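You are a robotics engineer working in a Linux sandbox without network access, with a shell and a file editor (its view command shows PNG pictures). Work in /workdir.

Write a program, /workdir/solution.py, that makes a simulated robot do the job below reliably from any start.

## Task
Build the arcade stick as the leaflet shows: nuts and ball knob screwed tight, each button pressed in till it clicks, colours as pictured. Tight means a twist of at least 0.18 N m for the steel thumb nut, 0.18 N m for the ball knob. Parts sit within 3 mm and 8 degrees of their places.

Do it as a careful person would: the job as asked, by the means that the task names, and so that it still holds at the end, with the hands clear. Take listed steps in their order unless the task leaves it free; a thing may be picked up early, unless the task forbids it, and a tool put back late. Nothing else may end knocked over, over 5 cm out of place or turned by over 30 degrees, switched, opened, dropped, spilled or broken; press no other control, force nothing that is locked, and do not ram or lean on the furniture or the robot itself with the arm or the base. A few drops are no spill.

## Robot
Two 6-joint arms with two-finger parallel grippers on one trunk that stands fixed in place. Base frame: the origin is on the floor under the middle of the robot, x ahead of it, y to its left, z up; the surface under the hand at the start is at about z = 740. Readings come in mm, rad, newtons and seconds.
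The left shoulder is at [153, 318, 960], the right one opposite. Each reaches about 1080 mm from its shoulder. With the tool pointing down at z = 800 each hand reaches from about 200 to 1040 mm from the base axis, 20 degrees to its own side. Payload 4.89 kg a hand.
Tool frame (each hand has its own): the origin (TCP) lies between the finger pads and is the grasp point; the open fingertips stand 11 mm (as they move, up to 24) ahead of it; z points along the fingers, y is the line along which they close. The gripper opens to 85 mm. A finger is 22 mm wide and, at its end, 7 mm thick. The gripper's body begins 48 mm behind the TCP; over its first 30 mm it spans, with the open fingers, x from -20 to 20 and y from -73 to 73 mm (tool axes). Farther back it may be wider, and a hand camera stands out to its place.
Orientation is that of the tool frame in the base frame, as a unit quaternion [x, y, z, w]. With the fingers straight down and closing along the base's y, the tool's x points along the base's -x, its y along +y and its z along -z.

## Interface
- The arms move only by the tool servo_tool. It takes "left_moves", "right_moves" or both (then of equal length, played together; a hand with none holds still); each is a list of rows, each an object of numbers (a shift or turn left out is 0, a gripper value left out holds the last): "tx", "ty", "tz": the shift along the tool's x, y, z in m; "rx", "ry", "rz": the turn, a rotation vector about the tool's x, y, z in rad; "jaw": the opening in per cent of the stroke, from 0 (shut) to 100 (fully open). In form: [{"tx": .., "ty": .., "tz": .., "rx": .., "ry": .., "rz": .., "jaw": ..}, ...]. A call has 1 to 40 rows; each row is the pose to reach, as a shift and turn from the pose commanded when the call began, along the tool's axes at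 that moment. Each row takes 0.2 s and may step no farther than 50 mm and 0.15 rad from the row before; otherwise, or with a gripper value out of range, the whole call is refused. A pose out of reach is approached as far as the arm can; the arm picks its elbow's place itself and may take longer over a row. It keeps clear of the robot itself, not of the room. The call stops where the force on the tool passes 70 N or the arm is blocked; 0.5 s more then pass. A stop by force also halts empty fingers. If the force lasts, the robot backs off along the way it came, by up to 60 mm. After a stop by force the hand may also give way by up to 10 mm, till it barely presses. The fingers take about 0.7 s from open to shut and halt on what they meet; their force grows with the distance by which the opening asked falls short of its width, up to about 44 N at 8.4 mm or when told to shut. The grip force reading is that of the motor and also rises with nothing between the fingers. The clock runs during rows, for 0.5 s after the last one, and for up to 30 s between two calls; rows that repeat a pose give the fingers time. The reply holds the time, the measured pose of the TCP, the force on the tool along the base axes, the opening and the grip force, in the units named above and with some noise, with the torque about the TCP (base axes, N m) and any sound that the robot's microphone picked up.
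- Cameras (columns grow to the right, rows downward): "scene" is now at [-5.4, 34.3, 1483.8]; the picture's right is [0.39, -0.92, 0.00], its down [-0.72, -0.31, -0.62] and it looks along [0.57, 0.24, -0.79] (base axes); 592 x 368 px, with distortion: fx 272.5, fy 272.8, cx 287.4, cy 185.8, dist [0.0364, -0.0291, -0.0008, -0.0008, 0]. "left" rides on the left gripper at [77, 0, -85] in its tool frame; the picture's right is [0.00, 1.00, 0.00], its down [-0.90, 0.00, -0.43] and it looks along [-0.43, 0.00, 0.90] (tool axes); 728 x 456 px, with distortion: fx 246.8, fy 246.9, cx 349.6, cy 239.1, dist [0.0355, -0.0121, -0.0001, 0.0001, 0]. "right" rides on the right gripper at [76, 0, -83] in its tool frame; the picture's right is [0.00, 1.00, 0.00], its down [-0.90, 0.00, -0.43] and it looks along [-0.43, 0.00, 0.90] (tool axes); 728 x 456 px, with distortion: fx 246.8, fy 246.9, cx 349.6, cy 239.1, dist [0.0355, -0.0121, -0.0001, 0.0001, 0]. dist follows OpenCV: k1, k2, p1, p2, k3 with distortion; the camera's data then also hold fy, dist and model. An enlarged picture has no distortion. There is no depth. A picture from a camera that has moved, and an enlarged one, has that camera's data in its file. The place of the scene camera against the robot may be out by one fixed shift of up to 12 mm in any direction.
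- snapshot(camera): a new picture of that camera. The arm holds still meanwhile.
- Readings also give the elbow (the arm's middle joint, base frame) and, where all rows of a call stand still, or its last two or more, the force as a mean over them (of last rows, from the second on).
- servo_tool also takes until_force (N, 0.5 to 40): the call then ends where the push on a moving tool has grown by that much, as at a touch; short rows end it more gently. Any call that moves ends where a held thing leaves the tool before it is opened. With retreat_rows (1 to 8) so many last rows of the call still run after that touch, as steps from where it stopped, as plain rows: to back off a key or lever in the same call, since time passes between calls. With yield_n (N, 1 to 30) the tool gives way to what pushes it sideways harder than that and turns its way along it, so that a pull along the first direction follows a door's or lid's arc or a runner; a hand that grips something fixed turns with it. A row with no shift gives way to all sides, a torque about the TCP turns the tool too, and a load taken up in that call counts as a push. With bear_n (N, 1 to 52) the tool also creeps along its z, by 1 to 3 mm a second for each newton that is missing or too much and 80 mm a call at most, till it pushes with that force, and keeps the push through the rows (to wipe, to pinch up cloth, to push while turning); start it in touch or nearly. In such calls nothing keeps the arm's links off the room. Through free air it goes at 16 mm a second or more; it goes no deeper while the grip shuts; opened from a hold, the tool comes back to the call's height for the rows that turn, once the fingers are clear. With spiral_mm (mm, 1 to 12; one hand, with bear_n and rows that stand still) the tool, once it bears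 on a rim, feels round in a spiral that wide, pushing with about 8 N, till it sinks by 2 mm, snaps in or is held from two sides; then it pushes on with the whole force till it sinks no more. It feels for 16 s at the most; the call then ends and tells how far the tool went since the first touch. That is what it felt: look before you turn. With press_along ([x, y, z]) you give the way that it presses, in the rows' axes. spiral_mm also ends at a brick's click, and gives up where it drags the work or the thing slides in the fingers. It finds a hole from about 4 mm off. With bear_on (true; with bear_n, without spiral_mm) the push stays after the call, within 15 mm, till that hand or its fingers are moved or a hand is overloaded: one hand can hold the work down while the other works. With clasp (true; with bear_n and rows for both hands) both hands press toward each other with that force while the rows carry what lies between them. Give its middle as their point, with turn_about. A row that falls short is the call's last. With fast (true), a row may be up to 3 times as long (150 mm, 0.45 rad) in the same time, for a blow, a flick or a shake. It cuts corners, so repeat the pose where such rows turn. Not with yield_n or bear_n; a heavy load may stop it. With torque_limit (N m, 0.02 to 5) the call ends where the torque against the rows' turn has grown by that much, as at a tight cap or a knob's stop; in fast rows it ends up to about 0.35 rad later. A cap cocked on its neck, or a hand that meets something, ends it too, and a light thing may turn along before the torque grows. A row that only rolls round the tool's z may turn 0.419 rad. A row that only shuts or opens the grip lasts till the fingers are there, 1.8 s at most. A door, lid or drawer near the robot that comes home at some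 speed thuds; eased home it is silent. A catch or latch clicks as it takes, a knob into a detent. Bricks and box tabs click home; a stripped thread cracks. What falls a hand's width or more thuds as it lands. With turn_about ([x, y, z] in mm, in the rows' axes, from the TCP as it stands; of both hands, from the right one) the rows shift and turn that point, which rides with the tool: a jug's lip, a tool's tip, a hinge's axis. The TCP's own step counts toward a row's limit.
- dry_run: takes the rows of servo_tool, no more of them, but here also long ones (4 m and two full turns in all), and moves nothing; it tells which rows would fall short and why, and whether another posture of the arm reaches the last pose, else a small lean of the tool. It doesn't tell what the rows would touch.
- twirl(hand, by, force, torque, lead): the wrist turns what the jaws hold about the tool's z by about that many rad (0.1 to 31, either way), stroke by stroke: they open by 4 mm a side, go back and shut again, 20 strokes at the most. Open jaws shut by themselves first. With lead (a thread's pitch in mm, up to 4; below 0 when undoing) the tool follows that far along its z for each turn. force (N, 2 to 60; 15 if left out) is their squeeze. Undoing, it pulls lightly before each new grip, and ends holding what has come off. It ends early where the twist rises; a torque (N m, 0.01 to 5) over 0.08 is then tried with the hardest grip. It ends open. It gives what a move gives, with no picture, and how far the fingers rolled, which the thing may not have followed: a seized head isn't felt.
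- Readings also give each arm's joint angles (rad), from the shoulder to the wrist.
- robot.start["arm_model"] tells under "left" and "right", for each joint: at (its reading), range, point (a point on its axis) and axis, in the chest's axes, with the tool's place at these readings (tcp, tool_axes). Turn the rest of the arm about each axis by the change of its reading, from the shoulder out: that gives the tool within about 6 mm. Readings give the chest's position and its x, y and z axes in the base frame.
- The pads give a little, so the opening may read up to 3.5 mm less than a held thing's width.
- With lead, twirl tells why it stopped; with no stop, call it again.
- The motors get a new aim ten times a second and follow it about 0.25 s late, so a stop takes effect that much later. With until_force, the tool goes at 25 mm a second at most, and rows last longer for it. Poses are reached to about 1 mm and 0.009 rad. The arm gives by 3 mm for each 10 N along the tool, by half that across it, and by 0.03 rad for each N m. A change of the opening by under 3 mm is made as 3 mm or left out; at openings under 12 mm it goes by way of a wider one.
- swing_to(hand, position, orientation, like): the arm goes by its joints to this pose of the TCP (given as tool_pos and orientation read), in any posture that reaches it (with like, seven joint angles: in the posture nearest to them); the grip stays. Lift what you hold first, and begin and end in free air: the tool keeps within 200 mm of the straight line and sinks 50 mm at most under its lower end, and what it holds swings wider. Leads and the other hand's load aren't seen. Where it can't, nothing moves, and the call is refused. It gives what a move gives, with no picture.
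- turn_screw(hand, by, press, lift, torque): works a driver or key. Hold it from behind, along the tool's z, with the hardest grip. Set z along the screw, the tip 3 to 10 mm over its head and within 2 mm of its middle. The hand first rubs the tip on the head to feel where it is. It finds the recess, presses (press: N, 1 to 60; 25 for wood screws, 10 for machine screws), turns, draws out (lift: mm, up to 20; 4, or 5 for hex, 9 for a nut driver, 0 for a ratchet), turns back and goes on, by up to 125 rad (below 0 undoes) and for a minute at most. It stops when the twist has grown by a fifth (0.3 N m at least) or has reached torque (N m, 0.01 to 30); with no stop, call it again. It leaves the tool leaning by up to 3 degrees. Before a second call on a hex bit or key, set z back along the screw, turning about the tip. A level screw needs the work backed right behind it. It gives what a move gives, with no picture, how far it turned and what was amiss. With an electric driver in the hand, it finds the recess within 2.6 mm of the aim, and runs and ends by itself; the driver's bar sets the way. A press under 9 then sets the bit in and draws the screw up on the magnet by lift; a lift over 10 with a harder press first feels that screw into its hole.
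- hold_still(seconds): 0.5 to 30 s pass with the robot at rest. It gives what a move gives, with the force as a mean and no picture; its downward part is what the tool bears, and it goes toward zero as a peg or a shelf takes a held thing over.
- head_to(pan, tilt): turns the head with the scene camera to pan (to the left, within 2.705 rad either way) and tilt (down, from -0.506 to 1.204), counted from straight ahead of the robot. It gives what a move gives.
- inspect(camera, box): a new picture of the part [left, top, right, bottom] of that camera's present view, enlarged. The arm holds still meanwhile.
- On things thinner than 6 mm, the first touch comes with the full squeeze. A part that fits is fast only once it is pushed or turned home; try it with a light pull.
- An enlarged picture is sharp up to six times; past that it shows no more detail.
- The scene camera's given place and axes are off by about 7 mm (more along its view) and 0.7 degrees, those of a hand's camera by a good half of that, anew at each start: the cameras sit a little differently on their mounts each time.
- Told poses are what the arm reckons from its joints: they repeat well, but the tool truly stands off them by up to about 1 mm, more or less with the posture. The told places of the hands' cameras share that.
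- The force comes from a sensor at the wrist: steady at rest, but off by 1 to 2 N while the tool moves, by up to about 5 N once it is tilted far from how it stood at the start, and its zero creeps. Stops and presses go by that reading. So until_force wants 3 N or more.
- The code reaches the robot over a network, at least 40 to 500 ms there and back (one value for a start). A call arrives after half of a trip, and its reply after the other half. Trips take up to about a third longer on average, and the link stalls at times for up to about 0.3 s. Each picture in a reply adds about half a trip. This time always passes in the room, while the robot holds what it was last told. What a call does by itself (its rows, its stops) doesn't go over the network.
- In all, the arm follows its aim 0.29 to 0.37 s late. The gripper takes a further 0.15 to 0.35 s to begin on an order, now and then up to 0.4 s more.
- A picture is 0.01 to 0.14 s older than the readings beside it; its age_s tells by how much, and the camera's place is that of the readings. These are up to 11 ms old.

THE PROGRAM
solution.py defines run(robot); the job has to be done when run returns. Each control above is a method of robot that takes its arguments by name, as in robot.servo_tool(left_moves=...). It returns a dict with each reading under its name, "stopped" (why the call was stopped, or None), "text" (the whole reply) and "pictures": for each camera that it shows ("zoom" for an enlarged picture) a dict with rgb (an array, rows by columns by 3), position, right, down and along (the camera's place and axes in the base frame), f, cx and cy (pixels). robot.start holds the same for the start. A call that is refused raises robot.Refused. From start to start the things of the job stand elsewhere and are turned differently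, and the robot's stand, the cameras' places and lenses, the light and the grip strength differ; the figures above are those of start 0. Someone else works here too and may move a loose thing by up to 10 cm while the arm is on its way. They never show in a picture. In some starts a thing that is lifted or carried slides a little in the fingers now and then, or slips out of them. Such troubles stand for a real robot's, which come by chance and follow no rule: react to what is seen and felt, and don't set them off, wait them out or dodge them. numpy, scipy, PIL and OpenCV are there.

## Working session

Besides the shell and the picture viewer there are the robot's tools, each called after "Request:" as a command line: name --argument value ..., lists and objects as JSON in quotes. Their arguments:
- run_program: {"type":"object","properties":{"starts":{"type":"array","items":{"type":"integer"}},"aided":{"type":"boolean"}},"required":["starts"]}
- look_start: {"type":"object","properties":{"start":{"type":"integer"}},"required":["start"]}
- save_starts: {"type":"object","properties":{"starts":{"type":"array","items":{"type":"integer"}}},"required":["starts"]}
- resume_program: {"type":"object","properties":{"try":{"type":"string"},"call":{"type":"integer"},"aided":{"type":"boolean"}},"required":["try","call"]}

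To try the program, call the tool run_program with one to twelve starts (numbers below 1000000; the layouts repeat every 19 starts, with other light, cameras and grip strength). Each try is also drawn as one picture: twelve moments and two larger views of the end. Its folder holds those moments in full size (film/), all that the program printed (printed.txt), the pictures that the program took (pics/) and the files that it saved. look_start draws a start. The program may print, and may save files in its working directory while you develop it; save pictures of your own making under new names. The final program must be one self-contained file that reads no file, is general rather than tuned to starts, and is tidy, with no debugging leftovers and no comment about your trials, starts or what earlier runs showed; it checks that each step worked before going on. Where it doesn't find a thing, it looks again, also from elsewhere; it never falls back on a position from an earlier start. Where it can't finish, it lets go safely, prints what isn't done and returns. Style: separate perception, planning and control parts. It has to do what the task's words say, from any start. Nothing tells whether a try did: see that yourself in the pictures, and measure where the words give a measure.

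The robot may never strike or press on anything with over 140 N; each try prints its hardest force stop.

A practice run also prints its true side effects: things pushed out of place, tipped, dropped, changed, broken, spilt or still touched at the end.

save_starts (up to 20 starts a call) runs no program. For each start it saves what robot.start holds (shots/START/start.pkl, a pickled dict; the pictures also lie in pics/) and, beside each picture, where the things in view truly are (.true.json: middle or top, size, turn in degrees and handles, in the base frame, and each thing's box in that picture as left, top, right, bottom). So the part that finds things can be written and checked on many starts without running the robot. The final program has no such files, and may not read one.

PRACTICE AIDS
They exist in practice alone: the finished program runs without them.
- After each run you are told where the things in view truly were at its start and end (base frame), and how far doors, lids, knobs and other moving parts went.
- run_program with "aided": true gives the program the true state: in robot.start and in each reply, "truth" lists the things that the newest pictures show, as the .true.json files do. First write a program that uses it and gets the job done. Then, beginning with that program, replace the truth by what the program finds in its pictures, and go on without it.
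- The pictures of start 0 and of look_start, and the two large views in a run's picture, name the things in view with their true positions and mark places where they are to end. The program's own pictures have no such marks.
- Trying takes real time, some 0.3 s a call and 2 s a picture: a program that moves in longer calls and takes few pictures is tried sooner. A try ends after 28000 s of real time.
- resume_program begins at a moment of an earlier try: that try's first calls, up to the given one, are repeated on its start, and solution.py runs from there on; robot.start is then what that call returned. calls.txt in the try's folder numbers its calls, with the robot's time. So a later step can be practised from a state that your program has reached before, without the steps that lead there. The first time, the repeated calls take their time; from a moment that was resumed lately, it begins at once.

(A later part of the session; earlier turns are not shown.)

```bash
cd /workdir; cat src/26_parts.py
```

```text
# ======================================================================================================================
# Perception: finding the parts and telling how they lie
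# ======================================================================================================================

HUES = {"red": lambda r, g, b: (r > 1.9 * g) & (r > 1.7 * b),
        "yellow": lambda r, g, b: (g > 1.9 * b) & (r > 0.8 * g) & (r < 1.7 * g),
        "green": lambda r, g, b: (g > 1.4 * r) & (g > 1.2 * b),
        "blue": lambda r, g, b: (b > 1.62 * g) & (b > 2.2 * r)}
GOOD_MATCH, FAIR_MATCH = 0.75, 0.45


def lying(tilts, count=12, spins=(0,)):
    return [turn(UP * a * 2 * np.pi / count) @ turn(EY * tilt * DEG) @ turn(UP * spin * DEG)
            for tilt in tilts for a in range(count if tilt % 180 else 1) for spin in spins]


def stable_tilts(kind):
    """The tilts in degrees at which a part rests on level ground."""
    return {LEVER: (0, 36, 95), NUT: (0, 90, 180), SLEEVE: (0, 90), WASHER: (0,), BALL: (0,)}.get(kind, (0, 84, 180))


def attitudes(kind):
    """The ways a part may lie: the usual ones, and the others."""
    if kind is LEVER:
        return lying([0], spins=range(0, 180, 5)), lying([20, 36], 36, (0, 90)) + lying([95], 24, (0, 90))
    leaning = {NUT: [25, 55, 125], SLEEVE: [30, 60], WASHER: [20, 40], BALL: []}.get(kind, [22, 45, 65, 125])
    return lying([0]), lying(stable_tilts(kind)[1:], 24) + lying(leaning)


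def resting(shape, rotation, ground, view, pixel):
    """The pose of a shape that lies on level ground with its middle at that pixel."""
    height = ground - ((shape.hull - shape.middle) @ rotation[2]).min()
    return pose(view.on_level(pixel, height) - rotation @ shape.middle, rotation)


def settle(kind, frame, views, reaches=(2, 1.2, 0.7), sink=0.4):
    """Fits a part that lies on the table to the pictures. One that stands on end keeps its attitude."""
    shape = kind.shape
    if abs(frame[2, 2]) > 0.9999:
        return fit(shape, frame, views, reaches, (5, 5, sink), (1e-3, 1e-3, 0.1 if kind is LEVER else 1e-3))
    ground = apply(frame, shape.hull)[:, 2].min()
    for stage in (reaches[:2], reaches[1:]):
        frame = resting(shape, frame[:3, :3], ground, views[0], views[0].project(apply(frame, shape.middle)))
        frame = fit(shape, frame, views, stage, (5, 5, 2 * sink), (0.2, 0.2, 0.2))
    return frame


def sharp_edges(view):
    """The pixels that lie on sharp edges, and the way each edge runs. The soft edges of shadows are left out."""
    image, tensors = np.sqrt(view.rgb.astype(np.float32) + 8), []
    for blur in (1.1, 3.3):
        gx, gy = (cv2.Sobel(cv2.GaussianBlur(image, (0, 0), blur), cv2.CV_32F, dx, 1 - dx, scale=1 / 8) for dx in (1, 0))
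        tensors.append(((gx * gx).sum(2), (gx * gy).sum(2), (gy * gy).sum(2)))
    (xx, xy, yy), coarse = tensors
    across, slope = 0.5 * np.arctan2(2 * xy, xx - yy), np.hypot(xx - yy, 2 * xy) ** 0.5
    sharpness = (slope - np.sqrt(coarse[0] + coarse[2])) / (np.median(np.sqrt(xx + yy)) + 0.02)
    ridges = cv2.Canny(*(np.clip(3000 * slope * part(across), -3e4, 3e4).astype(np.int16) for part in (np.cos, np.sin)), 1, 2, L2gradient=True)
    _, chains = cv2.connectedComponents(((ridges > 0) & (sharpness > 2.0)).astype(np.uint8))
    rows, columns = np.nonzero(np.isin(chains, chains[sharpness > 3.5]) & (chains > 0))
    return np.stack([columns, rows], 1), np.stack([-np.sin(across[rows, columns]), np.cos(across[rows, columns])], 1)


def agreement(pixels, ways, other_pixels, other_ways, slack, gap):
    """For each bit of a curve, from 0 to 1, how well it lies on another curve whose bits are up to gap apart."""
    if len(other_pixels) == 0:
        return np.zeros(len(pixels))
    features = [np.column_stack([p, 4 * w[:, 0] * w[:, 1], 2 * (w[:, 0] ** 2 - w[:, 1] ** 2)]) for p, w in ((pixels, ways), (other_pixels, other_ways))]
    nearest = cKDTree(features[1]).query(features[0])[1]
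    offset, way = pixels - other_pixels[nearest], other_ways[nearest]
    aside = offset[:, 0] * way[:, 1] - offset[:, 1] * way[:, 0]
    return np.exp(-0.5 * (aside / slack) ** 2) * (abs((offset * way).sum(1)) < gap) * (abs((ways * way).sum(1)) > 0.82)


class Finder:
    """Explains the edges and colours of one picture by parts."""

    LEVEL, CELL, BINS, SPAN = 770.0, 0.8, 8, 330.0
    SINK, LEAST_WHITE, kinds = 0.4, 0.9, KINDS

    def __init__(self, view, room):
        self.view, self.room = view, room
        r, g, b = np.moveaxis(cv2.GaussianBlur(view.rgb.astype(np.float32), (0, 0), 1.2) + 4, -1, 0)
        self.hues = {name: test(r, g, b) for name, test in HUES.items()}
        self.light = (r + g + b) / 3
        self.free = self.open_ground()
        self.origin = view.on_level(view.size / 2, self.LEVEL)[:2] - self.SPAN
        self.pixels, self.ways = sharp_edges(view)
        self.keep(self.within(self.free))
        known = self.known_edges()
        self.background = self.pixels[known], self.ways[known]
        self.keep(~known)
        self.closeness = None

    def within(self, mask):
        return mask[self.pixels[:, 1], self.pixels[:, 0]]

    def keep(self, chosen):
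        self.pixels, self.ways = self.pixels[chosen], self.ways[chosen]

    def showing(self, z, wanted):
        """The pixels that show the wanted points of a level plane, from near by or steeply enough."""
        view = self.view
        points = view.on_level(np.stack(np.meshgrid(*(np.arange(1.5, size, 4) for size in view.size)), -1), z)
        shown = wanted(points) & (norm(points - view.eye) < max(400, 2.5 * (view.eye[2] - z)))
        shown &= view.shows(points.reshape(-1, 3), -5).reshape(shown.shape)
        return cv2.erode(cv2.resize(shown.astype(np.uint8), tuple(view.size), interpolation=cv2.INTER_NEAREST), np.ones((5, 5), np.uint8)) > 0

    def open_ground(self):
        """The pixels that show the mat or the board."""
        view, room = self.view, self.room
        free = self.showing(TABLE_Z, lambda points: box_distance(room.on_board(points)[..., :2], *MAT) < 32)
        free &= ~view.silhouette([room.leaflet_points()], 3)
        for shape, frame in room.case_solids():
            free &= ~view.covered_by(shape, frame, 2.5)
        return free

    def known_edges(self):
        """Which edges are those of the board, of the shadow at its foot, and of the table's rim."""
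        found = np.zeros(len(self.pixels), bool)
        to_board = inverse(fit(BOARD, self.room.board, [self.view], (5, 3), (2, 2, 0.05), (1e-3, 1e-3, 0.004)))
        for z in (BOARD_Z, BOARD_Z - 4, BOARD_Z - 8, TABLE_Z):
            local, ahead = (apply(to_board, self.view.on_level(p, z))[:, :2] for p in (self.pixels, self.pixels + self.ways))
            outside, near = box_distance(local, *BOARD.box[:, :2]), abs(abs(local) - BOARD.box[1, :2]) < 7
            square = abs(unit(ahead - local)) < 0.3
            found |= (outside > -2.5) & (outside < (6 if z == TABLE_Z else 2.5)) & (near & square).any(1)
        return found | (((local < MAT[0] + 4) | (local > MAT[1] - 4)) & square).any(1)

    def cells(self, points):
        """Where the eye's rays through these points meet the finder's grid."""
        ray = points - self.view.eye
        return ((self.view.eye + ray * (self.LEVEL - self.view.eye[2]) / ray[..., 2:])[..., :2] - self.origin) / self.CELL

    def bins(self, start, end):
        return np.round(np.arctan2(*(end - start).T[::-1]) * self.BINS / np.pi).astype(int) % self.BINS

    def closeness_maps(self):
        """For each direction, how close each cell of the grid lies to an edge that runs that way."""
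        cells, ahead = (self.cells(self.view.on_level(p, self.LEVEL)) for p in (self.pixels, self.pixels + self.ways))
        bins, (x, y), size = self.bins(cells, ahead), np.round(cells).astype(int).T, int(2 * self.SPAN / self.CELL)
        maps = np.zeros((self.BINS, size, size), np.float32)
        steps = [(np.exp(-0.5 * (np.hypot(i, j) * self.CELL / 1.2) ** 2) * weight, i, j, aside)
                 for i in range(-3, 4) for j in range(-3, 4) for aside, weight in ((0, 1), (-1, 0.7), (1, 0.7))]
        for value, i, j, aside in sorted(steps):
            maps[(bins + aside) % self.BINS, np.clip(x + i, 0, size - 1), np.clip(y + j, 0, size - 1)] = value
        return maps

    def slide(self, shape, frame, reach):
        """Slides a shape over the table to where its outline meets most edges. Gives the share that does, and the pose."""
        points, tangents = (part[::1 + len(part) // 90] for part in whole_outline(shape, frame, self.view))
        cells, span, step = self.cells(points), int(reach / self.CELL), 1 + int(reach > 25)
        bins, corner = self.bins(cells, self.cells(points + tangents)), np.round(cells).astype(int) - span
        inside = ((corner >= 0) & (corner + 2 * span < self.closeness.shape[1])).all(1)
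        if not inside.any():
            return 0.0, frame
        windows = np.lib.stride_tricks.sliding_window_view(self.closeness, (2 * span + 1,) * 2, (1, 2))[..., ::step, ::step]
        shares = windows[bins[inside], corner[inside, 0], corner[inside, 1]].sum(0) / len(points)
        best = np.unravel_index(shares.argmax(), shares.shape)
        scale = (apply(frame, shape.middle)[2] - self.view.eye[2]) / (self.LEVEL - self.view.eye[2])
        return float(shares[best]), shifted(frame, np.append((np.array(best) * step - span) * self.CELL * scale, 0))

    def grounds(self, kind, pixel, reach):
        """The heights at which a part seen at this pixel may stand."""
        edge = box_distance(self.room.on_board(self.view.on_level(pixel, BOARD_Z + 10))[:2], *BOARD.box[:, :2])
        levels = [BOARD_Z] * bool(edge < reach + 12) + [TABLE_Z] * bool(edge > -reach - 12)
        return levels + [BOARD_Z + STAND_TOP] * (kind is WASHER and BOARD_Z in levels)

    def judge(self, kind, frame):
        """The part in that pose, with the share of its outline that shows as edges and the length of edge that it explains."""
        view, thing = self.view, Thing(kind, frame)
        points, tangents = visible_outline(kind.shape, frame, view)
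        pixels, scale = view.project(points), view.pixel_size(thing.middle)
        ways, slack = unit(view.project(points + 0.1 * tangents) - pixels), max(0.65 / scale, 1.2)
        shown = self.free[pixels[:, 1].astype(int), pixels[:, 0].astype(int)] & (agreement(pixels, ways, *self.background, 2, 2.5) < 0.5)
        if shown.sum() > max(10, 0.5 * len(points)):
            near = (abs(self.pixels - pixels.mean(0)) < np.ptp(pixels, axis=0)).all(1)
            edges = self.pixels[near], self.ways[near]
            thing.score = float(agreement(pixels[shown], ways[shown], *edges, slack, 2.5).mean())
            thing.evidence = thing.score * scale * float(agreement(*edges, pixels, ways, slack, 1 + 2.2 / scale).sum())
        return thing

    def likelihood(self, thing):
        """A weight for the way a part lies: it leans only where there is something to lean on."""
        if thing.tilt < DEG or thing.kind is BALL:
            return 0.8 if thing.kind is WASHER and thing.frame[2, 3] < BOARD_Z + STAND_TOP / 2 else 1.0
        if min(abs(thing.tilt / DEG - tilt) for tilt in stable_tilts(thing.kind)) < 8:
            return 0.85 if thing.tilt < 150 * DEG else 0.75
        step = abs(box_distance(self.room.on_board(thing.middle)[:2], *BOARD.box[:, :2]))
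        return 0.75 if min(step, CASE.distance(apply(inverse(self.room.case), thing.middle))) < thing.kind.shape.radius + 8 else 0.55

    def rests(self, thing):
        """Whether a part shows well enough, and neither floats nor is sunk into the board."""
        gap = self.room.ground_distance(thing.hull).min()
        return self.view.shows(thing.hull).mean() > 0.7 and -3 < gap < 3 + STAND_TOP * (thing.kind is WASHER)

    def looks_right(self, thing):
        """Whether a part lies in a way that it can, and has the colour of its kind."""
        shape, view = thing.kind.shape, self.view
        covered = view.covered_by(shape, thing.frame)
        if (covered & self.free).sum() <= 0.6 * covered.sum() or not self.rests(thing):
            return False
        shares = {colour: mask[covered & self.free].mean() for colour, mask in self.hues.items()}
        if thing.kind.colour in HUES:
            return shares[thing.kind.colour] >= max(0.2, *shares.values())
        around = view.covered_by(shape, thing.frame, 12) & ~view.covered_by(shape, thing.frame, 3)
        contrast = np.median(self.light[covered]) / np.median(self.light[around])
        return max(shares.values()) < 0.25 and {"white": contrast > self.LEAST_WHITE, "black": contrast < 1.5}.get(thing.kind.colour, True)

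    def explain(self, kinds, pixel, extent, length):
        """The part that best explains a patch of edges with this middle, extent and length, or None."""
        found = []
        for unusual in (0, 1):
            for kind in kinds:
                if kind is LEVER and unusual and extent < 70:
                    continue
                reach = float(np.clip(abs(extent / 2 - kind.shape.radius) + kind.shape.radius / 4 + 6, 10, 70))
                tries = [self.slide(kind.shape, resting(kind.shape, rotation, ground, self.view, pixel), reach)
                         for rotation in attitudes(kind)[unusual] for ground in self.grounds(kind, pixel, reach)]
                for share, frame in sorted(tries, key=lambda item: -item[0])[:6 if unusual else 3]:
                    if share > 0.28:
                        frame = settle(kind, self.slide(kind.shape, frame, 4)[1], [self.view], (3, 2, 1.2, 0.7)[kind is not LEVER:])
                        thing = self.judge(kind, frame)
                        thing.evidence *= self.likelihood(thing)
                        if thing.score > FAIR_MATCH and thing.evidence > 2.2 * kind.shape.radius and self.looks_right(thing):
                            found.append(thing)
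            found.sort(key=lambda thing: -thing.evidence)
            if found and found[0].score > GOOD_MATCH and found[0].evidence > 0.55 * length:
                break
        return found[0] if found else None

    def patches(self):
        """The clusters of edges that are big enough for a part, the biggest first: their edges, middle and extent."""
        mask = np.zeros(self.free.shape, np.uint8)
        mask[self.pixels[:, 1], self.pixels[:, 0]] = 1
        labels = cv2.connectedComponents(cv2.dilate(mask, np.ones((7, 7), np.uint8)))[1]
        labels = self.within(labels)
        counts = np.bincount(labels)
        for label in np.argsort(-counts)[:(counts > 30).sum()]:
            pixels = self.pixels[labels == label].astype(np.float32)
            middle, radius = cv2.minEnclosingCircle(pixels)
            scale = self.view.pixel_size(self.view.on_level(np.array(middle), self.LEVEL))
            if min(cv2.minAreaRect(pixels)[1]) * scale > 11.5 and len(pixels) * scale > 40:
                yield labels == label, np.array(middle), 2 * radius * scale

    def suspects(self, patch, extent):
        """The kinds whose size and colour fit a patch of edges."""
        inside = cv2.fillConvexPoly(np.zeros(self.free.shape, np.uint8), cv2.convexHull(self.pixels[patch].astype(np.int32)), 1) > 0
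        shares = {colour: mask[inside & self.free].mean() for colour, mask in self.hues.items()}
        plain = sum(shares.values()) < 0.35 or extent > 62
        return [kind for kind in self.kinds if extent > min(kind.shape.radius, 20) and (shares[kind.colour] > 0.04 if kind.colour in HUES else plain)]

    def parts(self, near=None, within=0.0):
        """The parts that the picture shows, and what else stands there; if asked, only those near a point."""
        things, others, rest = [], [], copy.copy(self)
        rest.closeness = rest.closeness_maps()
        while True:
            patch, pixel, extent = next(rest.patches(), (None, None, None))
            if patch is None:
                return things + [other for other in others if all(thing.distance(other.middle) > 20 for thing in things)]
            point, thing = self.view.on_level(pixel, self.LEVEL - 8), None
            length = patch.sum() * self.view.pixel_size(point)
            wanted = near is None or norm((point - near)[:2]) < within + extent / 2
            if wanted:
                thing = rest.explain(rest.suspects(patch, extent), pixel, extent, length)
            covered = thing and self.view.covered_by(thing.kind.shape, thing.frame, 2.5)
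            if thing and rest.within(covered)[patch].any():
                things.append(self.rated(thing))
                rest.free = rest.free & ~covered
                rest.keep(~rest.within(covered))
                rest.closeness = rest.closeness_maps()
                continue
            if wanted and 18 < extent < 70 and length > 2.2 * extent and box_distance(self.room.on_board(point)[:2], *MAT) < 0:
                others.append(Thing(UNKNOWN, resting(UNKNOWN.shape, np.eye(3), float(self.room.ground(point)), self.view, pixel)))
            rest.keep(~patch)

    def shown_share(self, thing):
        covered = self.view.covered_by(thing.kind.shape, thing.frame)
        return (covered & self.free).sum() / max(covered.sum(), 1) * self.view.shows(thing.hull).mean()

    def rated(self, thing):
        """The part with the trust it deserves, and for a ball the way its hole faces."""
        if thing.kind is BALL:
            thing.frame = with_hole(thing.frame, [self.view])
        thing.trust = thing.score * self.likelihood(thing) ** 0.5 * self.shown_share(thing) - 0.3 * self.view.pixel_size(thing.middle) + 0.15
        return thing

    def shows_nothing_at(self, thing):
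        edges = self.within(self.view.covered_by(thing.kind.shape, thing.frame, 2)).sum() * self.view.pixel_size(thing.middle)
        return self.shown_share(thing) > 0.8 and edges < 2.2 * thing.kind.shape.radius

    def overlap(self, a, b):
        """Whether two sightings claim the same bit of the picture or of the table."""
        if any(one.distance(other.middle) < 3 or one.distance(other.hull).min() < -4 for one, other in ((a, b), (b, a))):
            return True
        masks = [self.view.covered_by(thing.kind.shape, thing.frame) for thing in (a, b)]
        return norm(a.middle - b.middle) < 90 and (masks[0] & masks[1]).sum() > 0.5 * max(min(mask.sum() for mask in masks), 50)

    def revised(self, known, **where):
        """A list of sightings, brought up to date by this picture."""
        known = [thing for thing in known if thing.kind is STAND or not self.shows_nothing_at(thing)]
        for thing in self.parts(**where):
            rivals = [other for other in known if norm(thing.middle - other.middle) < 90 and self.overlap(thing, other)]
            stands = [other for other in rivals if other.kind is STAND]
            if (thing.kind is WASHER or not stands) and all(thing.trust > other.trust - 0.12 for other in rivals):
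                known = [other for other in known if other not in rivals or other in stands] + [thing]
        return known


class PanelFinder(Finder):
    """Looks for a part of one kind that lies on the panel or is caught in one of its holes."""

    SINK, LEAST_WHITE = 3.0, 0.7

    def __init__(self, view, room, kind):
        self.kinds, self.LEVEL = (kind,), room.case[2, 3] + 15
        super().__init__(view, room)

    def open_ground(self):
        to_case = inverse(self.room.case)
        free = self.showing(self.LEVEL, lambda points: box_distance(apply(to_case, points)[..., :2], *CASE.box[:, :2]) < 20)
        for shape, frame in self.room.case_solids():
            if shape not in (CASE, LEVER.shape):
                free &= ~self.view.covered_by(shape, frame, 1.5)
        return free

    def known_edges(self):
        """Which edges are those of the panel, of its holes and of the lever unit."""
        view, case = self.view, self.room.case
        solids = [(CASE, case), (CASE, along(case, -3))] + [solid for solid in self.room.case_solids() if solid[0] is LEVER.shape]
        points, tangents = joined([whole_outline(shape, frame, view) for shape, frame in solids])
        pixels, scale = view.project(points), view.pixel_size(case[:3, 3])
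        return agreement(self.pixels, self.ways, pixels, unit(view.project(points + 0.1 * tangents) - pixels), 0.8 / scale, 5 / scale) > 0.4

    def grounds(self, kind, pixel, reach):
        point = apply(inverse(self.room.case), self.view.on_level(pixel, self.LEVEL))
        return [apply(self.room.case, [*point[:2], z])[2] for z in ((2, -7, -18) if kind in BUTTONS + (LEVER,) else (2, -6))]

    def rests(self, thing):
        return self.room.on_panel(thing.middle) and apply(inverse(self.room.case), thing.hull)[:, 2].min() < 12

    def parts(self, **where):
        return [thing for thing in super().parts(**where) if thing.kind is not UNKNOWN]


def with_hole(frame, views):
    """The pose of a ball, turned so that its hole lies where a picture shows it."""
    shape, sightings = BALL.shape, []
    centre = apply(frame, shape.middle)
    for view in views:
        scale = view.pixel_size(centre)
        disc = lambda mm: cv2.getStructuringElement(cv2.MORPH_ELLIPSE, (int(mm / scale) | 1,) * 2)
        inside = cv2.erode(view.covered_by(shape, frame).astype(np.uint8), disc(2.5)) > 0
        red = cv2.GaussianBlur(view.rgb[..., 0].astype(np.float32), (0, 0), 0.8) + 4
        matt = cv2.morphologyEx(red, cv2.MORPH_OPEN, disc(1.5)) * inside
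        around = cv2.morphologyEx(np.where(inside, matt, cv2.dilate(matt, disc(3))), cv2.MORPH_CLOSE, disc(8))
        dark = (red < 0.75 * np.minimum(around, cv2.medianBlur(view.rgb[..., 0].copy(), int(11 / scale) | 1) + 4.0)) & inside
        _, _, stats, middles = cv2.connectedComponentsWithStats(dark.astype(np.uint8))
        sightings += [(area * scale ** 2, view, middle) for area, middle in zip(stats[1:, 4], middles[1:]) if 4 < area * scale ** 2 < 45]
    if not sightings:
        return frame
    _, view, pixel = max(sightings, key=lambda sighting: sighting[0])
    ray = view.ray(pixel)
    aside = view.eye + ray * (ray @ (centre - view.eye)) - centre
    foot = aside - ray * np.sqrt(max(shape.middle[2] ** 2 - aside @ aside, 0))
    return resting(shape, turn(swing(UP, -unit(foot))), apply(frame, shape.hull)[:, 2].min(), view, view.project(centre))


def fit_in_fingers(load, view):
    """A held part as the picture shows it. It may have slid or swung between the pads, but not across them."""
    shape, results = load.kind.shape, []
    spin = 0.1 if load.kind is LEVER else 1e-3
    for x, z, pitch in ((0, 0, 0), (0, 4, 0), (0, 8, 0), (4, 0, 0), (-4, 0, 0), (0, 2, 0.2), (0, 2, -0.2)):
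        guess = view.tool @ shifted(turned_about(load.frame, EY * pitch, UP * fingertip(view.opening)), [x, 0, z])
        frame = fit(shape, guess, [view], (3, 2, 1.2, 0.7, 0.5), (2, 0.3, 1.5), (0.01, 1e-3 if load.kind is BALL else 0.1, spin), view.tool[:3, :3])
        results.append(Thing(load.kind, inverse(view.tool) @ frame, support_of(shape, frame, [view])))
    return max(results, key=lambda result: result.score - 0.03 * norm(result.middle - load.middle))


def sits(place, case, view):
    """Whether a picture shows a part in its place: on its seat or, where it has yet to be made fast, a little over it."""
    shape, rises = place.kind.shape, (0, 3, 6) if place.kind in THREADED else (0, 2) if place.kind in BUTTONS else (0,)
    frames = [fit(shape, along(case @ place.frame, rise), [view], (1.5, 1, 0.7), (0.4, 0.4, 0.5), (0.005, 0.005, 0.02), case[:3, :3]) for rise in rises]
    return max(support_of(shape, frame, [view]) for frame in frames)


def confirm(thing, finders):
    """The part as two pictures together show it, or None where they do not agree."""
    first, second = finders
    kind, views, results, pixel = thing.kind, [first.view, second.view], [], first.view.project(thing.middle)
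    guesses = [thing] + [other for other in second.parts(near=thing.middle, within=12) if other.kind not in (UNKNOWN, BALL) and second.overlap(thing, other)]
    guesses += [Thing(kind, resting(kind.shape, rotation, ground, first.view, pixel)) for ground in first.grounds(kind, pixel, 0)
                for rotation in lying([tilt for tilt in stable_tilts(kind) if tilt % 180 == 0 and kind not in (LEVER, BALL)])]
    for guess in guesses:
        frame = fit(guess.kind.shape, guess.frame, views, (5, 3), (5, 5, first.SINK), (1e-3, 1e-3, 1e-3))
        frame = settle(guess.kind, frame, views, sink=first.SINK)
        verdicts = [finder.judge(guess.kind, frame) for finder in finders]
        result = Thing(guess.kind, frame, np.mean([v.score for v in verdicts]), sum(v.evidence for v in verdicts), thing.trust)
        if result.score > FAIR_MATCH and min(v.score for v in verdicts) > 0.33 and first.looks_right(result):
            results.append(result)
    return max(results, key=lambda result: result.evidence * first.likelihood(result) ** 0.5, default=None)
```

```bash
cd /workdir; cat src/30_plan.py
```

```text
# ======================================================================================================================
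# Planning: what the arm can reach, what is in its way, and the poses to look, take and put from
# ======================================================================================================================

DOWN = np.diag([-1.0, 1.0, -1.0])
CAMERA = np.array([77.0, 0, -85])
LOOK = np.array([-np.sin(8 * DEG), 0, np.cos(8 * DEG)])
APPROACH, RELEASE, STEEPEST = 50.0, 6.0, 62 * DEG


def tool_axes(yaw, lean=np.zeros(3)):
    """Fingers down, the camera on the side away from yaw, and then leant by a rotation vector."""
    return turn(lean) @ turn(UP * yaw) @ DOWN


def yaw_and_lean(tool):
    lean = swing(-UP, tool[:3, 2])
    return yaw_of(turn(-lean) @ tool[:3, :3] @ DOWN), lean


def leg(start, goal, long_way=False, step=45.0, turn_step=0.125):
    """Evenly spaced poses from just after start up to goal."""
    (yaw0, lean0), (yaw1, lean1) = yaw_and_lean(start), yaw_and_lean(goal)
    spin = wrapped(yaw1 - yaw0)
    spin -= long_way * np.sign(spin) * 2 * np.pi
    shift = goal[:3, 3] - start[:3, 3]
    count = int(max(1, np.ceil(norm(shift) / step), np.ceil((abs(spin) + norm(lean1 - lean0)) / turn_step)))
    return [pose(start[:3, 3] + shift * s, tool_axes(yaw0 + spin * s, lean0 + (lean1 - lean0) * s)) for s in np.arange(1, count + 1) / count]


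@lru_cache(maxsize=200)
def hand_points(opening):
    """Points on the hand in the tool frame, and the room that each of them needs."""
    fingers = np.vstack([box_surface(low, high, 6 if i < 4 else 10) for i, (low, high) in enumerate(finger_boxes(opening))])
    bulk = np.vstack([box_surface(low, high, 20) for low, high in (
        ((-20, -73, -100), (20, 73, -42)), ((-55, -17, -120), (-30, 17, -83)), ((30, -15, -115), (97, 15, -83)))])
    return np.vstack([fingers, bulk]), np.concatenate([np.zeros(len(fingers)), np.full(len(bulk), 5.0)])


@lru_cache(maxsize=None)
def ways_to_hold(kind, hold, put_tilt):
    """The ways the pads can hold a part and still put it down at that tilt or, with None, fit it.

    For each attitude of the part in the fingers: the prices of the spots on the pads, and the part's poses in the tool frame.
    """
    tip, (points, needs), ways = fingertip(hold.width), hand_points(hold.width), []
    side = UP * np.linspace(-hold.span, hold.span, 7)[:, None]
    if hold.endwise:
        attitudes = [(turn(EX * 90 * DEG), 0.0)] * (put_tilt == side_tilt(kind))
    elif put_tilt is None:
        attitudes = [(DOWN, 0.0)]
    else:
        attitudes = [(turn(EY * pitch * DEG) @ DOWN, (pitch - np.copysign(put_tilt, pitch)) * DEG) for pitch in range(-180, 181, 10)]
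    for rotation, lean in (attitude for attitude in attitudes if abs(attitude[1]) < STEEPEST):
        up, spots = turn(EY * lean) @ -UP, []
        for share, aside in ((share, aside) for share in np.linspace(1, -0.2, 7) for aside in (range(-8, 9, 2) if rotation[0, 2] else (0,))):
            contact = np.array([aside, 0, tip - share * hold.depth])
            frame = pose(contact - rotation[:, 2] * hold.height, rotation)
            x, _, z = (contact + side @ rotation.T).T
            inset = np.sort(np.clip(np.minimum(11 - abs(x), tip - z), 0, 4.5))[-3:].mean()
            footroom = 9 if put_tilt is None else (points @ up - needs).min() - (apply(frame, kind.shape.hull) @ up).min()
            if inset > 1.1 and footroom > 0.25:
                price = 0.5 * (4.5 - inset) + 0.3 * (1 - share) + 0.03 * abs(aside) + 0.4 * max(1 - footroom / 2, 0)
                spots.append((price + 3 * (1 - np.cos(lean)) + 0.5 * hold.endwise, frame))
        if spots:
            ways.append([np.array(column) for column in zip(*spots)])
    return ways


def side_tilt(kind):
    """The tilt in degrees at which a part lies on its side."""
    return next((tilt for tilt in stable_tilts(kind) if 80 < tilt < 100), 90)


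def better_tilts(thing):
    """The tilts to put a part down at, in groups from the most to the least helpful. From near them it tips into place by itself."""
    kind, tilt = thing.kind, thing.tilt / DEG
    on_side = (side_tilt(kind),) + (104,) * (tilt > 115 and kind is not BALL)
    return [(0, 15)] * (tilt < 125) + [on_side] * (tilt > 40 and kind is not WASHER) + [(180,)] * (tilt > 170)


class Kinematics:
    """An arm whose shoulder turns about the vertical and carries a plane two-link chain with an offset wrist."""

    ELBOW_RANGE, TWIST_LIMIT = (0.25, 2.8), 2.97
    RADII = np.array([40, 44, 46, 48, 46, 46, 52, 48, 52, 50, 48, 48, 48, 50, 52, 70, 70]) + 12.0

    def __init__(self, model, chest):
        points, axes = np.array(model["point"]) + chest, np.array(model["axis"])
        self.shoulder = points[0]
        self.upper_offset, self.fore_offset, self.hand_offset = (points[[1, 4, 5]] - self.shoulder) @ axes[1]
        self.upper, self.fore = norm(np.cross(points[3] - points[1], axes[1])), norm(points[4] - points[3])
        self.link = (points[6] - points[5]) @ axes[5]
        self.hand = (np.array(model["tcp"]) + chest - points[5]) @ -axes[6]

    def solve(self, tools, margin=0.0):
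        """For each tool pose: whether it is in reach, the last joint's angle, and the centres of spheres that cover the arm."""
        tcp, x, y, z = (tools[:, :3, i] for i in (3, 0, 1, 2))
        hub = tcp - self.hand * z
        out = hub - self.shoulder
        bearing = np.arctan2(out[:, 1], out[:, 0]) - np.arcsin(np.clip(self.hand_offset / norm(out[:, :2]), -1, 1))
        ahead = np.stack([np.cos(bearing), np.sin(bearing), 0 * bearing], 1)
        side = np.cross(UP, ahead)
        link = unit(np.cross(z, side))
        inner = hub - self.link * link
        reach, rise = ((inner - self.shoulder) * ahead).sum(1), inner[:, 2] - self.shoulder[2]
        bend = np.arccos(np.clip((reach ** 2 + rise ** 2 - self.upper ** 2 - self.fore ** 2) / (2 * self.upper * self.fore), -1, 1))
        lift = np.arctan2(reach, rise) - np.arctan2(self.fore * np.sin(bend), self.upper + self.fore * np.cos(bend))
        twist = np.arctan2(-(y * link).sum(1), -(x * link).sum(1))
        elbow = self.shoulder + self.upper * (np.sin(lift)[:, None] * ahead + np.cos(lift)[:, None] * UP) + self.fore_offset * side
        wrist = inner + (self.fore_offset - self.hand_offset) * side
        forearm = [wrist + (elbow - wrist) * share for share in (0.15, 0.3, 0.45, 0.6, 0.8)]
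        centres = np.stack([tcp - z * back for back in (115, 150, 190, 242, 280)]
                           + [(hub + inner) / 2, inner, (inner + wrist) / 2, wrist, wrist + 25 * side] + forearm
                           + [elbow, elbow + (self.upper_offset - self.fore_offset) * side], 1)
        ends = np.stack([tcp + 85 * x - 99 * z, tcp - 60 * z, tcp], 1)
        folded = (norm(ends[:, :, None] - centres[:, None, 8:]) - self.RADII[8:] < np.array([[20], [60], [40]]) + 60 * margin).any((1, 2))
        folded |= bend > self.ELBOW_RANGE[1] - np.clip(rise, 0, 220) / 1000 - margin
        reached = ((bend > self.ELBOW_RANGE[0] + margin) & (abs(twist) < self.TWIST_LIMIT - margin)
                   & (reach > 50 + 200 * margin) & (abs((z * side).sum(1)) < 0.94 - margin / 2) & (z[:, 2] < -0.25) & ~folded)
        return reached, twist, centres


class Room:
    """What stands on and around the table. The fixed things are measured from the middle of the board."""

    WALL_AHEAD, WALL_LEFT = 380.0, 580.0
    SILL, CLUTTER, LIP = ((330, -410, 810), (500, 320, 870)), ((-400, -1500, 700), (400, -570, 800)), ((-412, -1500, 700), (-396, 600, 755))
    LEAFLET_FOOT, LEAFLET_DEPTH, LEAFLET_TOP = (172.0, 0, -7.5), 165.0, 262.0
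    GROUND_GIVE = 1.5

    def __init__(self, board, case):
        self.board, self.case = board, case
        self.leaflet, self.leaflet_doubt = board @ pose(self.LEAFLET_FOOT), np.array([25.0, 100.0])
        self.loose, self.fitted = [], []

    def on_board(self, points):
        """The points as measured from the middle of the board, with their true heights."""
        return apply(inverse(self.board), points) + UP * self.board[2, 3]

    def ground(self, points):
        local = self.on_board(points)
        return np.where((abs(local[..., :2]) < BOARD.box[1, :2]).all(-1), BOARD_Z, TABLE_Z)

    def on_panel(self, point):
        local = apply(inverse(self.case), point)
        return bool(box_distance(local[:2], *CASE.box[:, :2]) < 4 and local[2] > -15)

    def ground_distance(self, points):
        return np.minimum(points[..., 2] - TABLE_Z, box_distance(apply(inverse(self.board), points), BOARD.box[0] - 50 * UP, BOARD.box[1]))

    def leaflet_distance(self, points):
        x, y, z = np.moveaxis(apply(inverse(self.leaflet), points), -1, 0)
        face = (x + self.leaflet_doubt[0]) * SHEET_ON_FOOT[0, 2] + z * SHEET_ON_FOOT[2, 2]
        return np.max([face, abs(y) - SHEET.box[1, 1] - self.leaflet_doubt[1], z - self.LEAFLET_TOP], 0)

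    def leaflet_points(self):
        """Points that fill the space of the leaflet and its prop."""
        slope = SHEET_ON_FOOT[0, 0] / SHEET_ON_FOOT[2, 0]
        return apply(self.leaflet, [(x, y, z) for z in np.linspace(-5, self.LEAFLET_TOP, 12) for x in (slope * z, self.LEAFLET_DEPTH)
                                    for y in np.linspace(-1, 1, 9) * SHEET.box[1, 1]])

    def case_solids(self):
        return ([(CASE, self.case)] + [(STUD, self.case @ pose((*stud, 0))) for stud in STUDS]
                + [(place.kind.shape, self.case @ place.frame) for place in self.fitted])

    def distance(self, points, ignore=None, horizon=30.0, ground=True):
        """How far each point is from the nearest solid, up to a horizon."""
        flat = points.reshape(-1, 3)
        local = self.on_board(flat)
        gaps = np.min([self.leaflet_distance(flat), self.WALL_AHEAD - local[:, 0], self.WALL_LEFT - local[:, 1]]
                      + [box_distance(local, *box) for box in (self.SILL, self.CLUTTER, self.LIP)]
                      + [self.ground_distance(flat) + self.GROUND_GIVE] * ground, 0)
        low = np.flatnonzero(flat[:, 2] < self.case[2, 3] + 80 + horizon)
        for shape, frame in self.case_solids() + [(t.kind.shape, t.frame) for t in self.loose if t is not ignore]:
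            near = low[norm(flat[low] - frame[:3, 3]) < np.hypot(shape.radius, shape.height) + horizon]
            if len(near):
                gaps[near] = np.minimum(gaps[near], shape.distance(apply(inverse(frame), flat[near])))
        return np.minimum(gaps, horizon).reshape(points.shape[:-1])

    def screen(self):
        """The case as something that blocks the view."""
        return self.case, CASE.box - [15 * UP, UP]

    def hides(self, points, eye):
        frame, box = self.screen()
        return behind_box(apply(inverse(frame), points), apply(inverse(frame), eye), *box)


@dataclass
class Grip:
    """A way to take a part: the tool's pose and the opening on the way there, and the tilt to put it down at if it cannot be fitted so."""
    tool: np.ndarray
    hold: Hold
    opening: float
    cost: float
    put_tilt: float = None


class Planner:
    """Chooses poses and paths for the working arm."""

    def __init__(self, kinematics, room):
        self.kinematics, self.room, self.misses = kinematics, room, []

    def clearance(self, tools, opening, load=None, ignore=None, margin=0.12):
        """For each tool pose the least gap between the room and the arm with what it holds; minus infinity out of reach."""
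        tools = np.asarray(tools)
        reached, _, centres = self.kinematics.solve(tools, margin)
        gaps = np.full(len(tools), -np.inf)
        points, needs = hand_points(opening)
        if load is not None:
            points, needs = np.vstack([points, apply(load.frame, load.kind.shape.hull)]), np.pad(needs, (0, len(load.kind.shape.hull)))
        if reached.any():
            world = points @ tools[reached, :3, :3].transpose(0, 2, 1) + tools[reached, None, :3, 3]
            gaps[reached] = np.minimum((self.room.distance(world, ignore) - needs).min(1),
                                       (self.room.distance(centres[reached], ignore, 110) - self.kinematics.RADII).min(1))
        return gaps

    def effort(self, start, tools):
        """A rough measure of the time from one pose to others, with a fine for poses like those that the hand failed to get to."""
        tools = np.asarray(tools)
        twists = self.kinematics.solve(np.concatenate([[start], tools]))[1]
        fines = sum(2.0 * (norm(tools[:, :3, 3] - miss[:3, 3]) < 70) * ((tools[:, :3, :3] * miss[:3, :3]).sum((1, 2)) > 2.8) for miss in self.misses)
        return norm(tools[:, :3, 3] - start[:3, 3]) / 2000 + abs(twists[1:] - twists[0]) / 12 + fines

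    def ways_over(self, start, goal):
        """Lists of stops that lead from start to goal, ever higher."""
        yield [start, goal]
        top, centre = max(start[2, 3], goal[2, 3]), self.kinematics.shoulder + 430 * EX
        for rise, pull in ((0, 0), (30, 0), (70, 0), (130, 0), (70, 120), (150, 120), (230, 0), (230, 200)):
            yield [start] + [shifted(end, UP * (top + rise - end[2, 3]) + pull * unit((centre - end[:3, 3]) * [1, 1, 0])) for end in (start, goal)] + [goal]

    def ways_round(self, start, goal, load):
        """Lists of stops that carry a part low around the case and in over a near edge, so that it keeps away from the open holes."""
        case, half = self.room.case, CASE.box[1, :2] + load.kind.shape.radius + 30
        first, last = (apply(inverse(case) @ end, load.middle)[:2] for end in (start, goal))
        corners = half * np.array([(1, 1), (-1, 1), (-1, -1), (1, -1)])
        rounds = [[]] + [[corner] for corner in corners] + [[corners[i], corners[(i + way) % 4]] for i in range(4) for way in (1, -1)]
        doors = [np.where(np.arange(2) == axis, side * half, last) for axis in (0, 1) for side in (-1, 1)]
        paths = [np.array([first, *via, door]) for door in doors for via in rounds]
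        paths = [path for path in paths if all(box_distance(np.linspace(a, b, 30)[3:], -half, half).min() > min(-15, box_distance(a, -half, half))
                                               for a, b in zip(path, path[1:]))]
        for path in sorted(paths, key=lambda path: norm(np.diff(path, axis=0)).sum() + 6 * norm(path[-1] - last))[:4]:
            turning = np.argmax(norm(np.diff(path, axis=0)))
            low = [pose([*apply(case, [*point, 0])[:2], start[2, 3]], (start if i < turning else goal)[:3, :3]) for i, point in enumerate(path[1:])]
            yield [start, *low, shifted(low[-1], UP * max(goal[2, 3] - start[2, 3], 0)), goal]

    def route(self, start, goal, opening, load=None):
        """Poses that lead from start to goal, as low and as straight as the room allows."""
        ends = np.clip(self.clearance([start, goal], opening, load, margin=-0.1), -8, None)
        onto_panel = load is not None and self.room.on_panel(goal[:3, 3]) and not self.room.on_panel(start[:3, 3])
        for stops in [*(self.ways_round(start, goal, load) if onto_panel else ()), *self.ways_over(start, goal)]:
            for long_way in (False, True):
                legs = [(a, b, long_way and not np.allclose(a[:3, :3], b[:3, :3]))
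                        for a, b in zip(stops, stops[1:]) if not np.allclose(a, b, atol=1e-3)] or [(start, goal, False)]
                fine = np.array([p for a, b, way in legs for p in leg(a, b, way, 20)])
                reached, twists, _ = self.kinematics.solve(np.concatenate([[start], fine]))
                if not reached[1:].all() or (abs(np.diff(twists)) > 0.6).any():
                    continue
                wanted = np.min([np.full(len(fine), 16)] + [gap + 0.2 * norm(fine[:, :3, 3] - end[:3, 3]) for gap, end in zip(ends, (start, goal))], 0)
                if (self.clearance(fine, opening, load, margin=0) > wanted - 0.5).all():
                    return [p for a, b, way in legs for p in leg(a, b, way)]
        raise Trouble("there is no clear path for the hand")

    def viewpoint(self, start, target, distance, sight=UP, yaw=None, opening=60):
        """A tool pose whose camera sees the target from about that direction, and with about that yaw."""
        base = swing(UP, sight)
        leans = [np.zeros(3)] + [heading(a * np.pi / 4) * tilt * DEG for tilt in (13, 26, 40) for a in range(8)]
        yaws = np.arange(12) * np.pi / 6 + (yaw_and_lean(start)[0] if yaw is None else yaw)
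        rotations = np.array([turn(base) @ turn(lean) for lean in leans])[:, None] @ np.array([tool_axes(y) for y in yaws])
        rotations = rotations.reshape(-1, 3, 3)
        tools = np.array([pose(target - rotation @ (CAMERA + distance * LOOK), rotation) for rotation in rotations])
        costs = np.repeat(norm(np.array(leans)), len(yaws)) * 2 + self.effort(start, tools)
        if yaw is not None:
            costs += np.tile(abs(wrapped(yaws - yaw)), len(leans))
        for batch in np.array_split(np.argsort(costs), 10):
            for tool in tools[batch][self.clearance(tools[batch], opening) > 20]:
                if not self.room.hides(target[None], apply(tool, CAMERA))[0]:
                    return tool
        raise Trouble("there is no place to look from")

    def rough_grips(self, start, thing, put_tilt, least):
        """For each way to turn the hand, the spot on the pads that best keeps the fingertips that far off what lies around."""
        kind, axis = thing.kind, thing.frame[:3, 2]
        base = pose(thing.frame[:3, 3], turn(swing(UP, axis)) @ turn(UP * (np.arctan2(axis[1], axis[0]) if thing.tilt > DEG else yaw_of(thing.frame))))
        spins = np.array([base @ level((0, 0, 0), a * np.pi / 12) for a in range(24)])
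        for hold in kind.holds[:1] if put_tilt is None else kind.holds:
            tips = np.vstack([box_surface([*low[:2], high[2] - 8], high, 11) for low, high in finger_boxes(hold.width + 4)[:2]])
            for prices, frames in ways_to_hold(kind, hold, put_tilt):
                tools = spins[:, None] @ np.linalg.inv(frames)
                tools = tools[(tools[:, 0, 2, 2] < -np.cos(STEEPEST)) & self.kinematics.solve(tools[:, 0], 0.12)[0]]
                if len(tools):
                    gaps = self.room.distance(tips @ tools[..., :3, :3].swapaxes(-1, -2) + tools[..., None, :3, 3], thing).min(-1)
                    costs = prices + 1.5 * np.maximum(1 - gaps / 7, 0) + 99 * (gaps <= least)
                    efforts = self.effort(start, tools[:, 0]) + 3 * (1 + tools[:, 0, 2, 2])
                    yield from (Grip(tools[i, j], hold, hold.width, costs[i, j] + efforts[i], put_tilt)
                                for i, j in enumerate(costs.argmin(1)) if costs[i, j] < 99)

    def grips(self, start, thing, put_tilts):
        """The best few ways to take a part that is to be put down at one of these tilts or, with None, to be fitted."""
        found, least = [], 0.1 + Room.GROUND_GIVE * (not self.room.on_panel(thing.middle))
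        options = [replace(grip, cost=grip.cost + 0.4 * rank) for rank, tilt in enumerate(put_tilts) for grip in self.rough_grips(start, thing, tilt, least)]
        for grip in sorted(options, key=lambda grip: grip.cost)[:500]:
            if len(found) >= 6 and grip.cost > sorted(other.cost for other in found)[5]:
                break
            tight = self.clearance([grip.tool], grip.hold.width + 4, ignore=thing)[0]
            if tight <= least or self.clearance([grip.tool], grip.hold.width + 4)[0] < 0:
                continue
            path = [along(grip.tool, -back) for back in (0, 10, 25, APPROACH)]
            hidden = self.room.hides(thing.middle[None] - 8 * UP * (not self.room.on_panel(thing.middle)), apply(path[-1], CAMERA))[0]
            for spare, price in ((16, 0), (8, 0.3), (4.5, 0.9)):
                gap = self.clearance(path, grip.hold.width + spare, ignore=thing).min()
                if gap > least:
                    found.append(replace(grip, opening=grip.hold.width + spare, cost=grip.cost + price + hidden + max(min(tight, 7) - gap, 0) / 5))
                    break
        return sorted(found, key=lambda grip: grip.cost)[:6]

    def pick(self, start, thing, place):
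        """How to take a part: so that it can be fitted in its place at once, or else so that it can be put down in a better way."""
        if thing.tilt < (DEG if thing.kind is BALL else 30 * DEG):
            for grip in self.grips(start, thing, [None]):
                if self.seat(grip.tool, held(thing, grip.tool), grip.hold, place) is not None:
                    return grip
        for tilts in better_tilts(thing):
            for grip in self.grips(start, thing, tilts):
                if self.put_down(grip.tool, gripped(thing, grip.tool, grip.hold), grip.hold, grip.put_tilt, thing) is not None:
                    return grip
        raise Trouble(f"the {thing.kind.name} lies where the fingers cannot take it")

    def spots(self, kind, near, ignore):
        """Free level spots that are handy for the arm, the best first."""
        local = np.stack(np.meshgrid(np.arange(-260, 131, 20.0), np.arange(-440, 441, 20.0), [0.0]), -1).reshape(-1, 3)
        points = apply(self.room.board, local)
        points[:, 2] = self.room.ground(points)
        gaps = self.room.distance(points + 15 * UP, ignore, 160, ground=False) - kind.shape.radius
        steps = abs(box_distance(local[:, :2], *BOARD.box[:, :2])) - min(kind.shape.radius, 32)
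        reach = norm((points - self.kinematics.shoulder)[:, :2])
        costs = np.maximum(abs(reach - 560) - 110, 0) / 150 + norm(points - near) / 600 - np.minimum(gaps, 90) / 60 - np.minimum(steps, 45) / 60
        return points[[i for i in np.argsort(costs) if gaps[i] > 25 and steps[i] > 8]]

    def put_down(self, start, load, hold, tilt, ignore=None, least=Room.GROUND_GIVE):
        """The tool pose that lays the held part on a free spot at that tilt, with that least gap to the hand, or None."""
        shape = load.kind.shape
        rotations = np.array(lying([tilt], 12, range(0, 360, 15)))
        rotations = rotations[(rotations @ load.frame[:3, :3].T)[:, 2, 2] < -np.cos(STEEPEST + 8 * DEG)]
        for spot in self.spots(load.kind, start[:3, 3], ignore)[:60:5] if len(rotations) else ():
            tools = np.array([pose(spot - r @ shape.middle - UP * ((shape.hull - shape.middle) @ r[2]).min(), r) for r in rotations]) @ inverse(load.frame)
            gaps = np.min([self.clearance(tools, hold.width, ignore=ignore)]
                          + [self.clearance([along(tool, -back) for tool in tools], hold.width + 14, ignore=ignore) for back in (0, APPROACH)], 0)
            if gaps.max() > least:
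                costs = self.effort(start, tools) + 3 * (1 + tools[:, 2, 2]) + np.clip(1 - gaps / 10, 0, 2) + 99 * (gaps <= least)
                return tools[np.argmin(costs)]
        return None

    def seat(self, start, load, hold, place, keep_yaw=False):
        """The tool pose that has the held part as deep in its place as the fingers can go, or None."""
        goal = self.room.case @ place.frame
        spins = np.array([0, np.pi]) if place.kind is LEVER else yaw_of(inverse(goal) @ start @ load.frame) + np.arange(24) * np.pi / 12
        tools = np.array([goal @ level((0, 0, 0), spin) @ inverse(load.frame) for spin in spins])
        if keep_yaw:
            tools = tools[[np.argmax(tools[:, :3, 0] @ start[:3, 0])]]
        rises = np.arange(0, place.caught - place.z - 1, 1.5)
        options = np.array([shifted(tool, goal[:3, 2] * rise) for tool in tools for rise in rises])
        above = self.clearance([shifted(tool, goal[:3, 2] * (place.entry - place.z + 25)) for tool in tools], hold.width, margin=0.12 * (not keep_yaw))
        gaps = np.minimum(self.clearance(options, hold.width + RELEASE, margin=0.12 * (not keep_yaw)), np.repeat(above, len(rises)))
        off_panel = norm(apply(inverse(self.room.case), options[:, :3, 3] + options[:, :3, 0] * CAMERA[0])[:, :2])
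        costs = np.tile(rises, len(tools)) / 8 + 1.5 * np.clip(1 - gaps / 4, 0, 1) + self.effort(start, options) + off_panel / 300
        return options[np.argmin(costs + 99 * (gaps < 1))] if gaps.max() >= 1 else None

    def around(self, start, place):
        """A tool pose that has the fingers around a part in its place."""
        hold = place.kind.holds[0]
        tool = self.seat(start, Thing(place.kind, ways_to_hold(place.kind, hold, None)[0][1][0]), hold, place)
        if tool is None:
            raise Trouble("the fingers cannot get to its place")
        return tool


def held(thing, tool):
    """A part as it sits in the fingers."""
    return Thing(thing.kind, inverse(tool) @ thing.frame)


def gripped(thing, tool, hold):
    """A part as it sits in the fingers once the pads have centred and squared it."""
    frame = held(thing, tool).frame
    contact = apply(frame, UP * hold.height)
    if thing.kind is not BALL:
        frame = turned_about(frame, swing(frame[:3, 2], frame[:3, 2] * ([0, 1, 0] if hold.endwise else [1, 0, 1])), contact)
    return Thing(thing.kind, shifted(frame, -contact[1] * EY))
```

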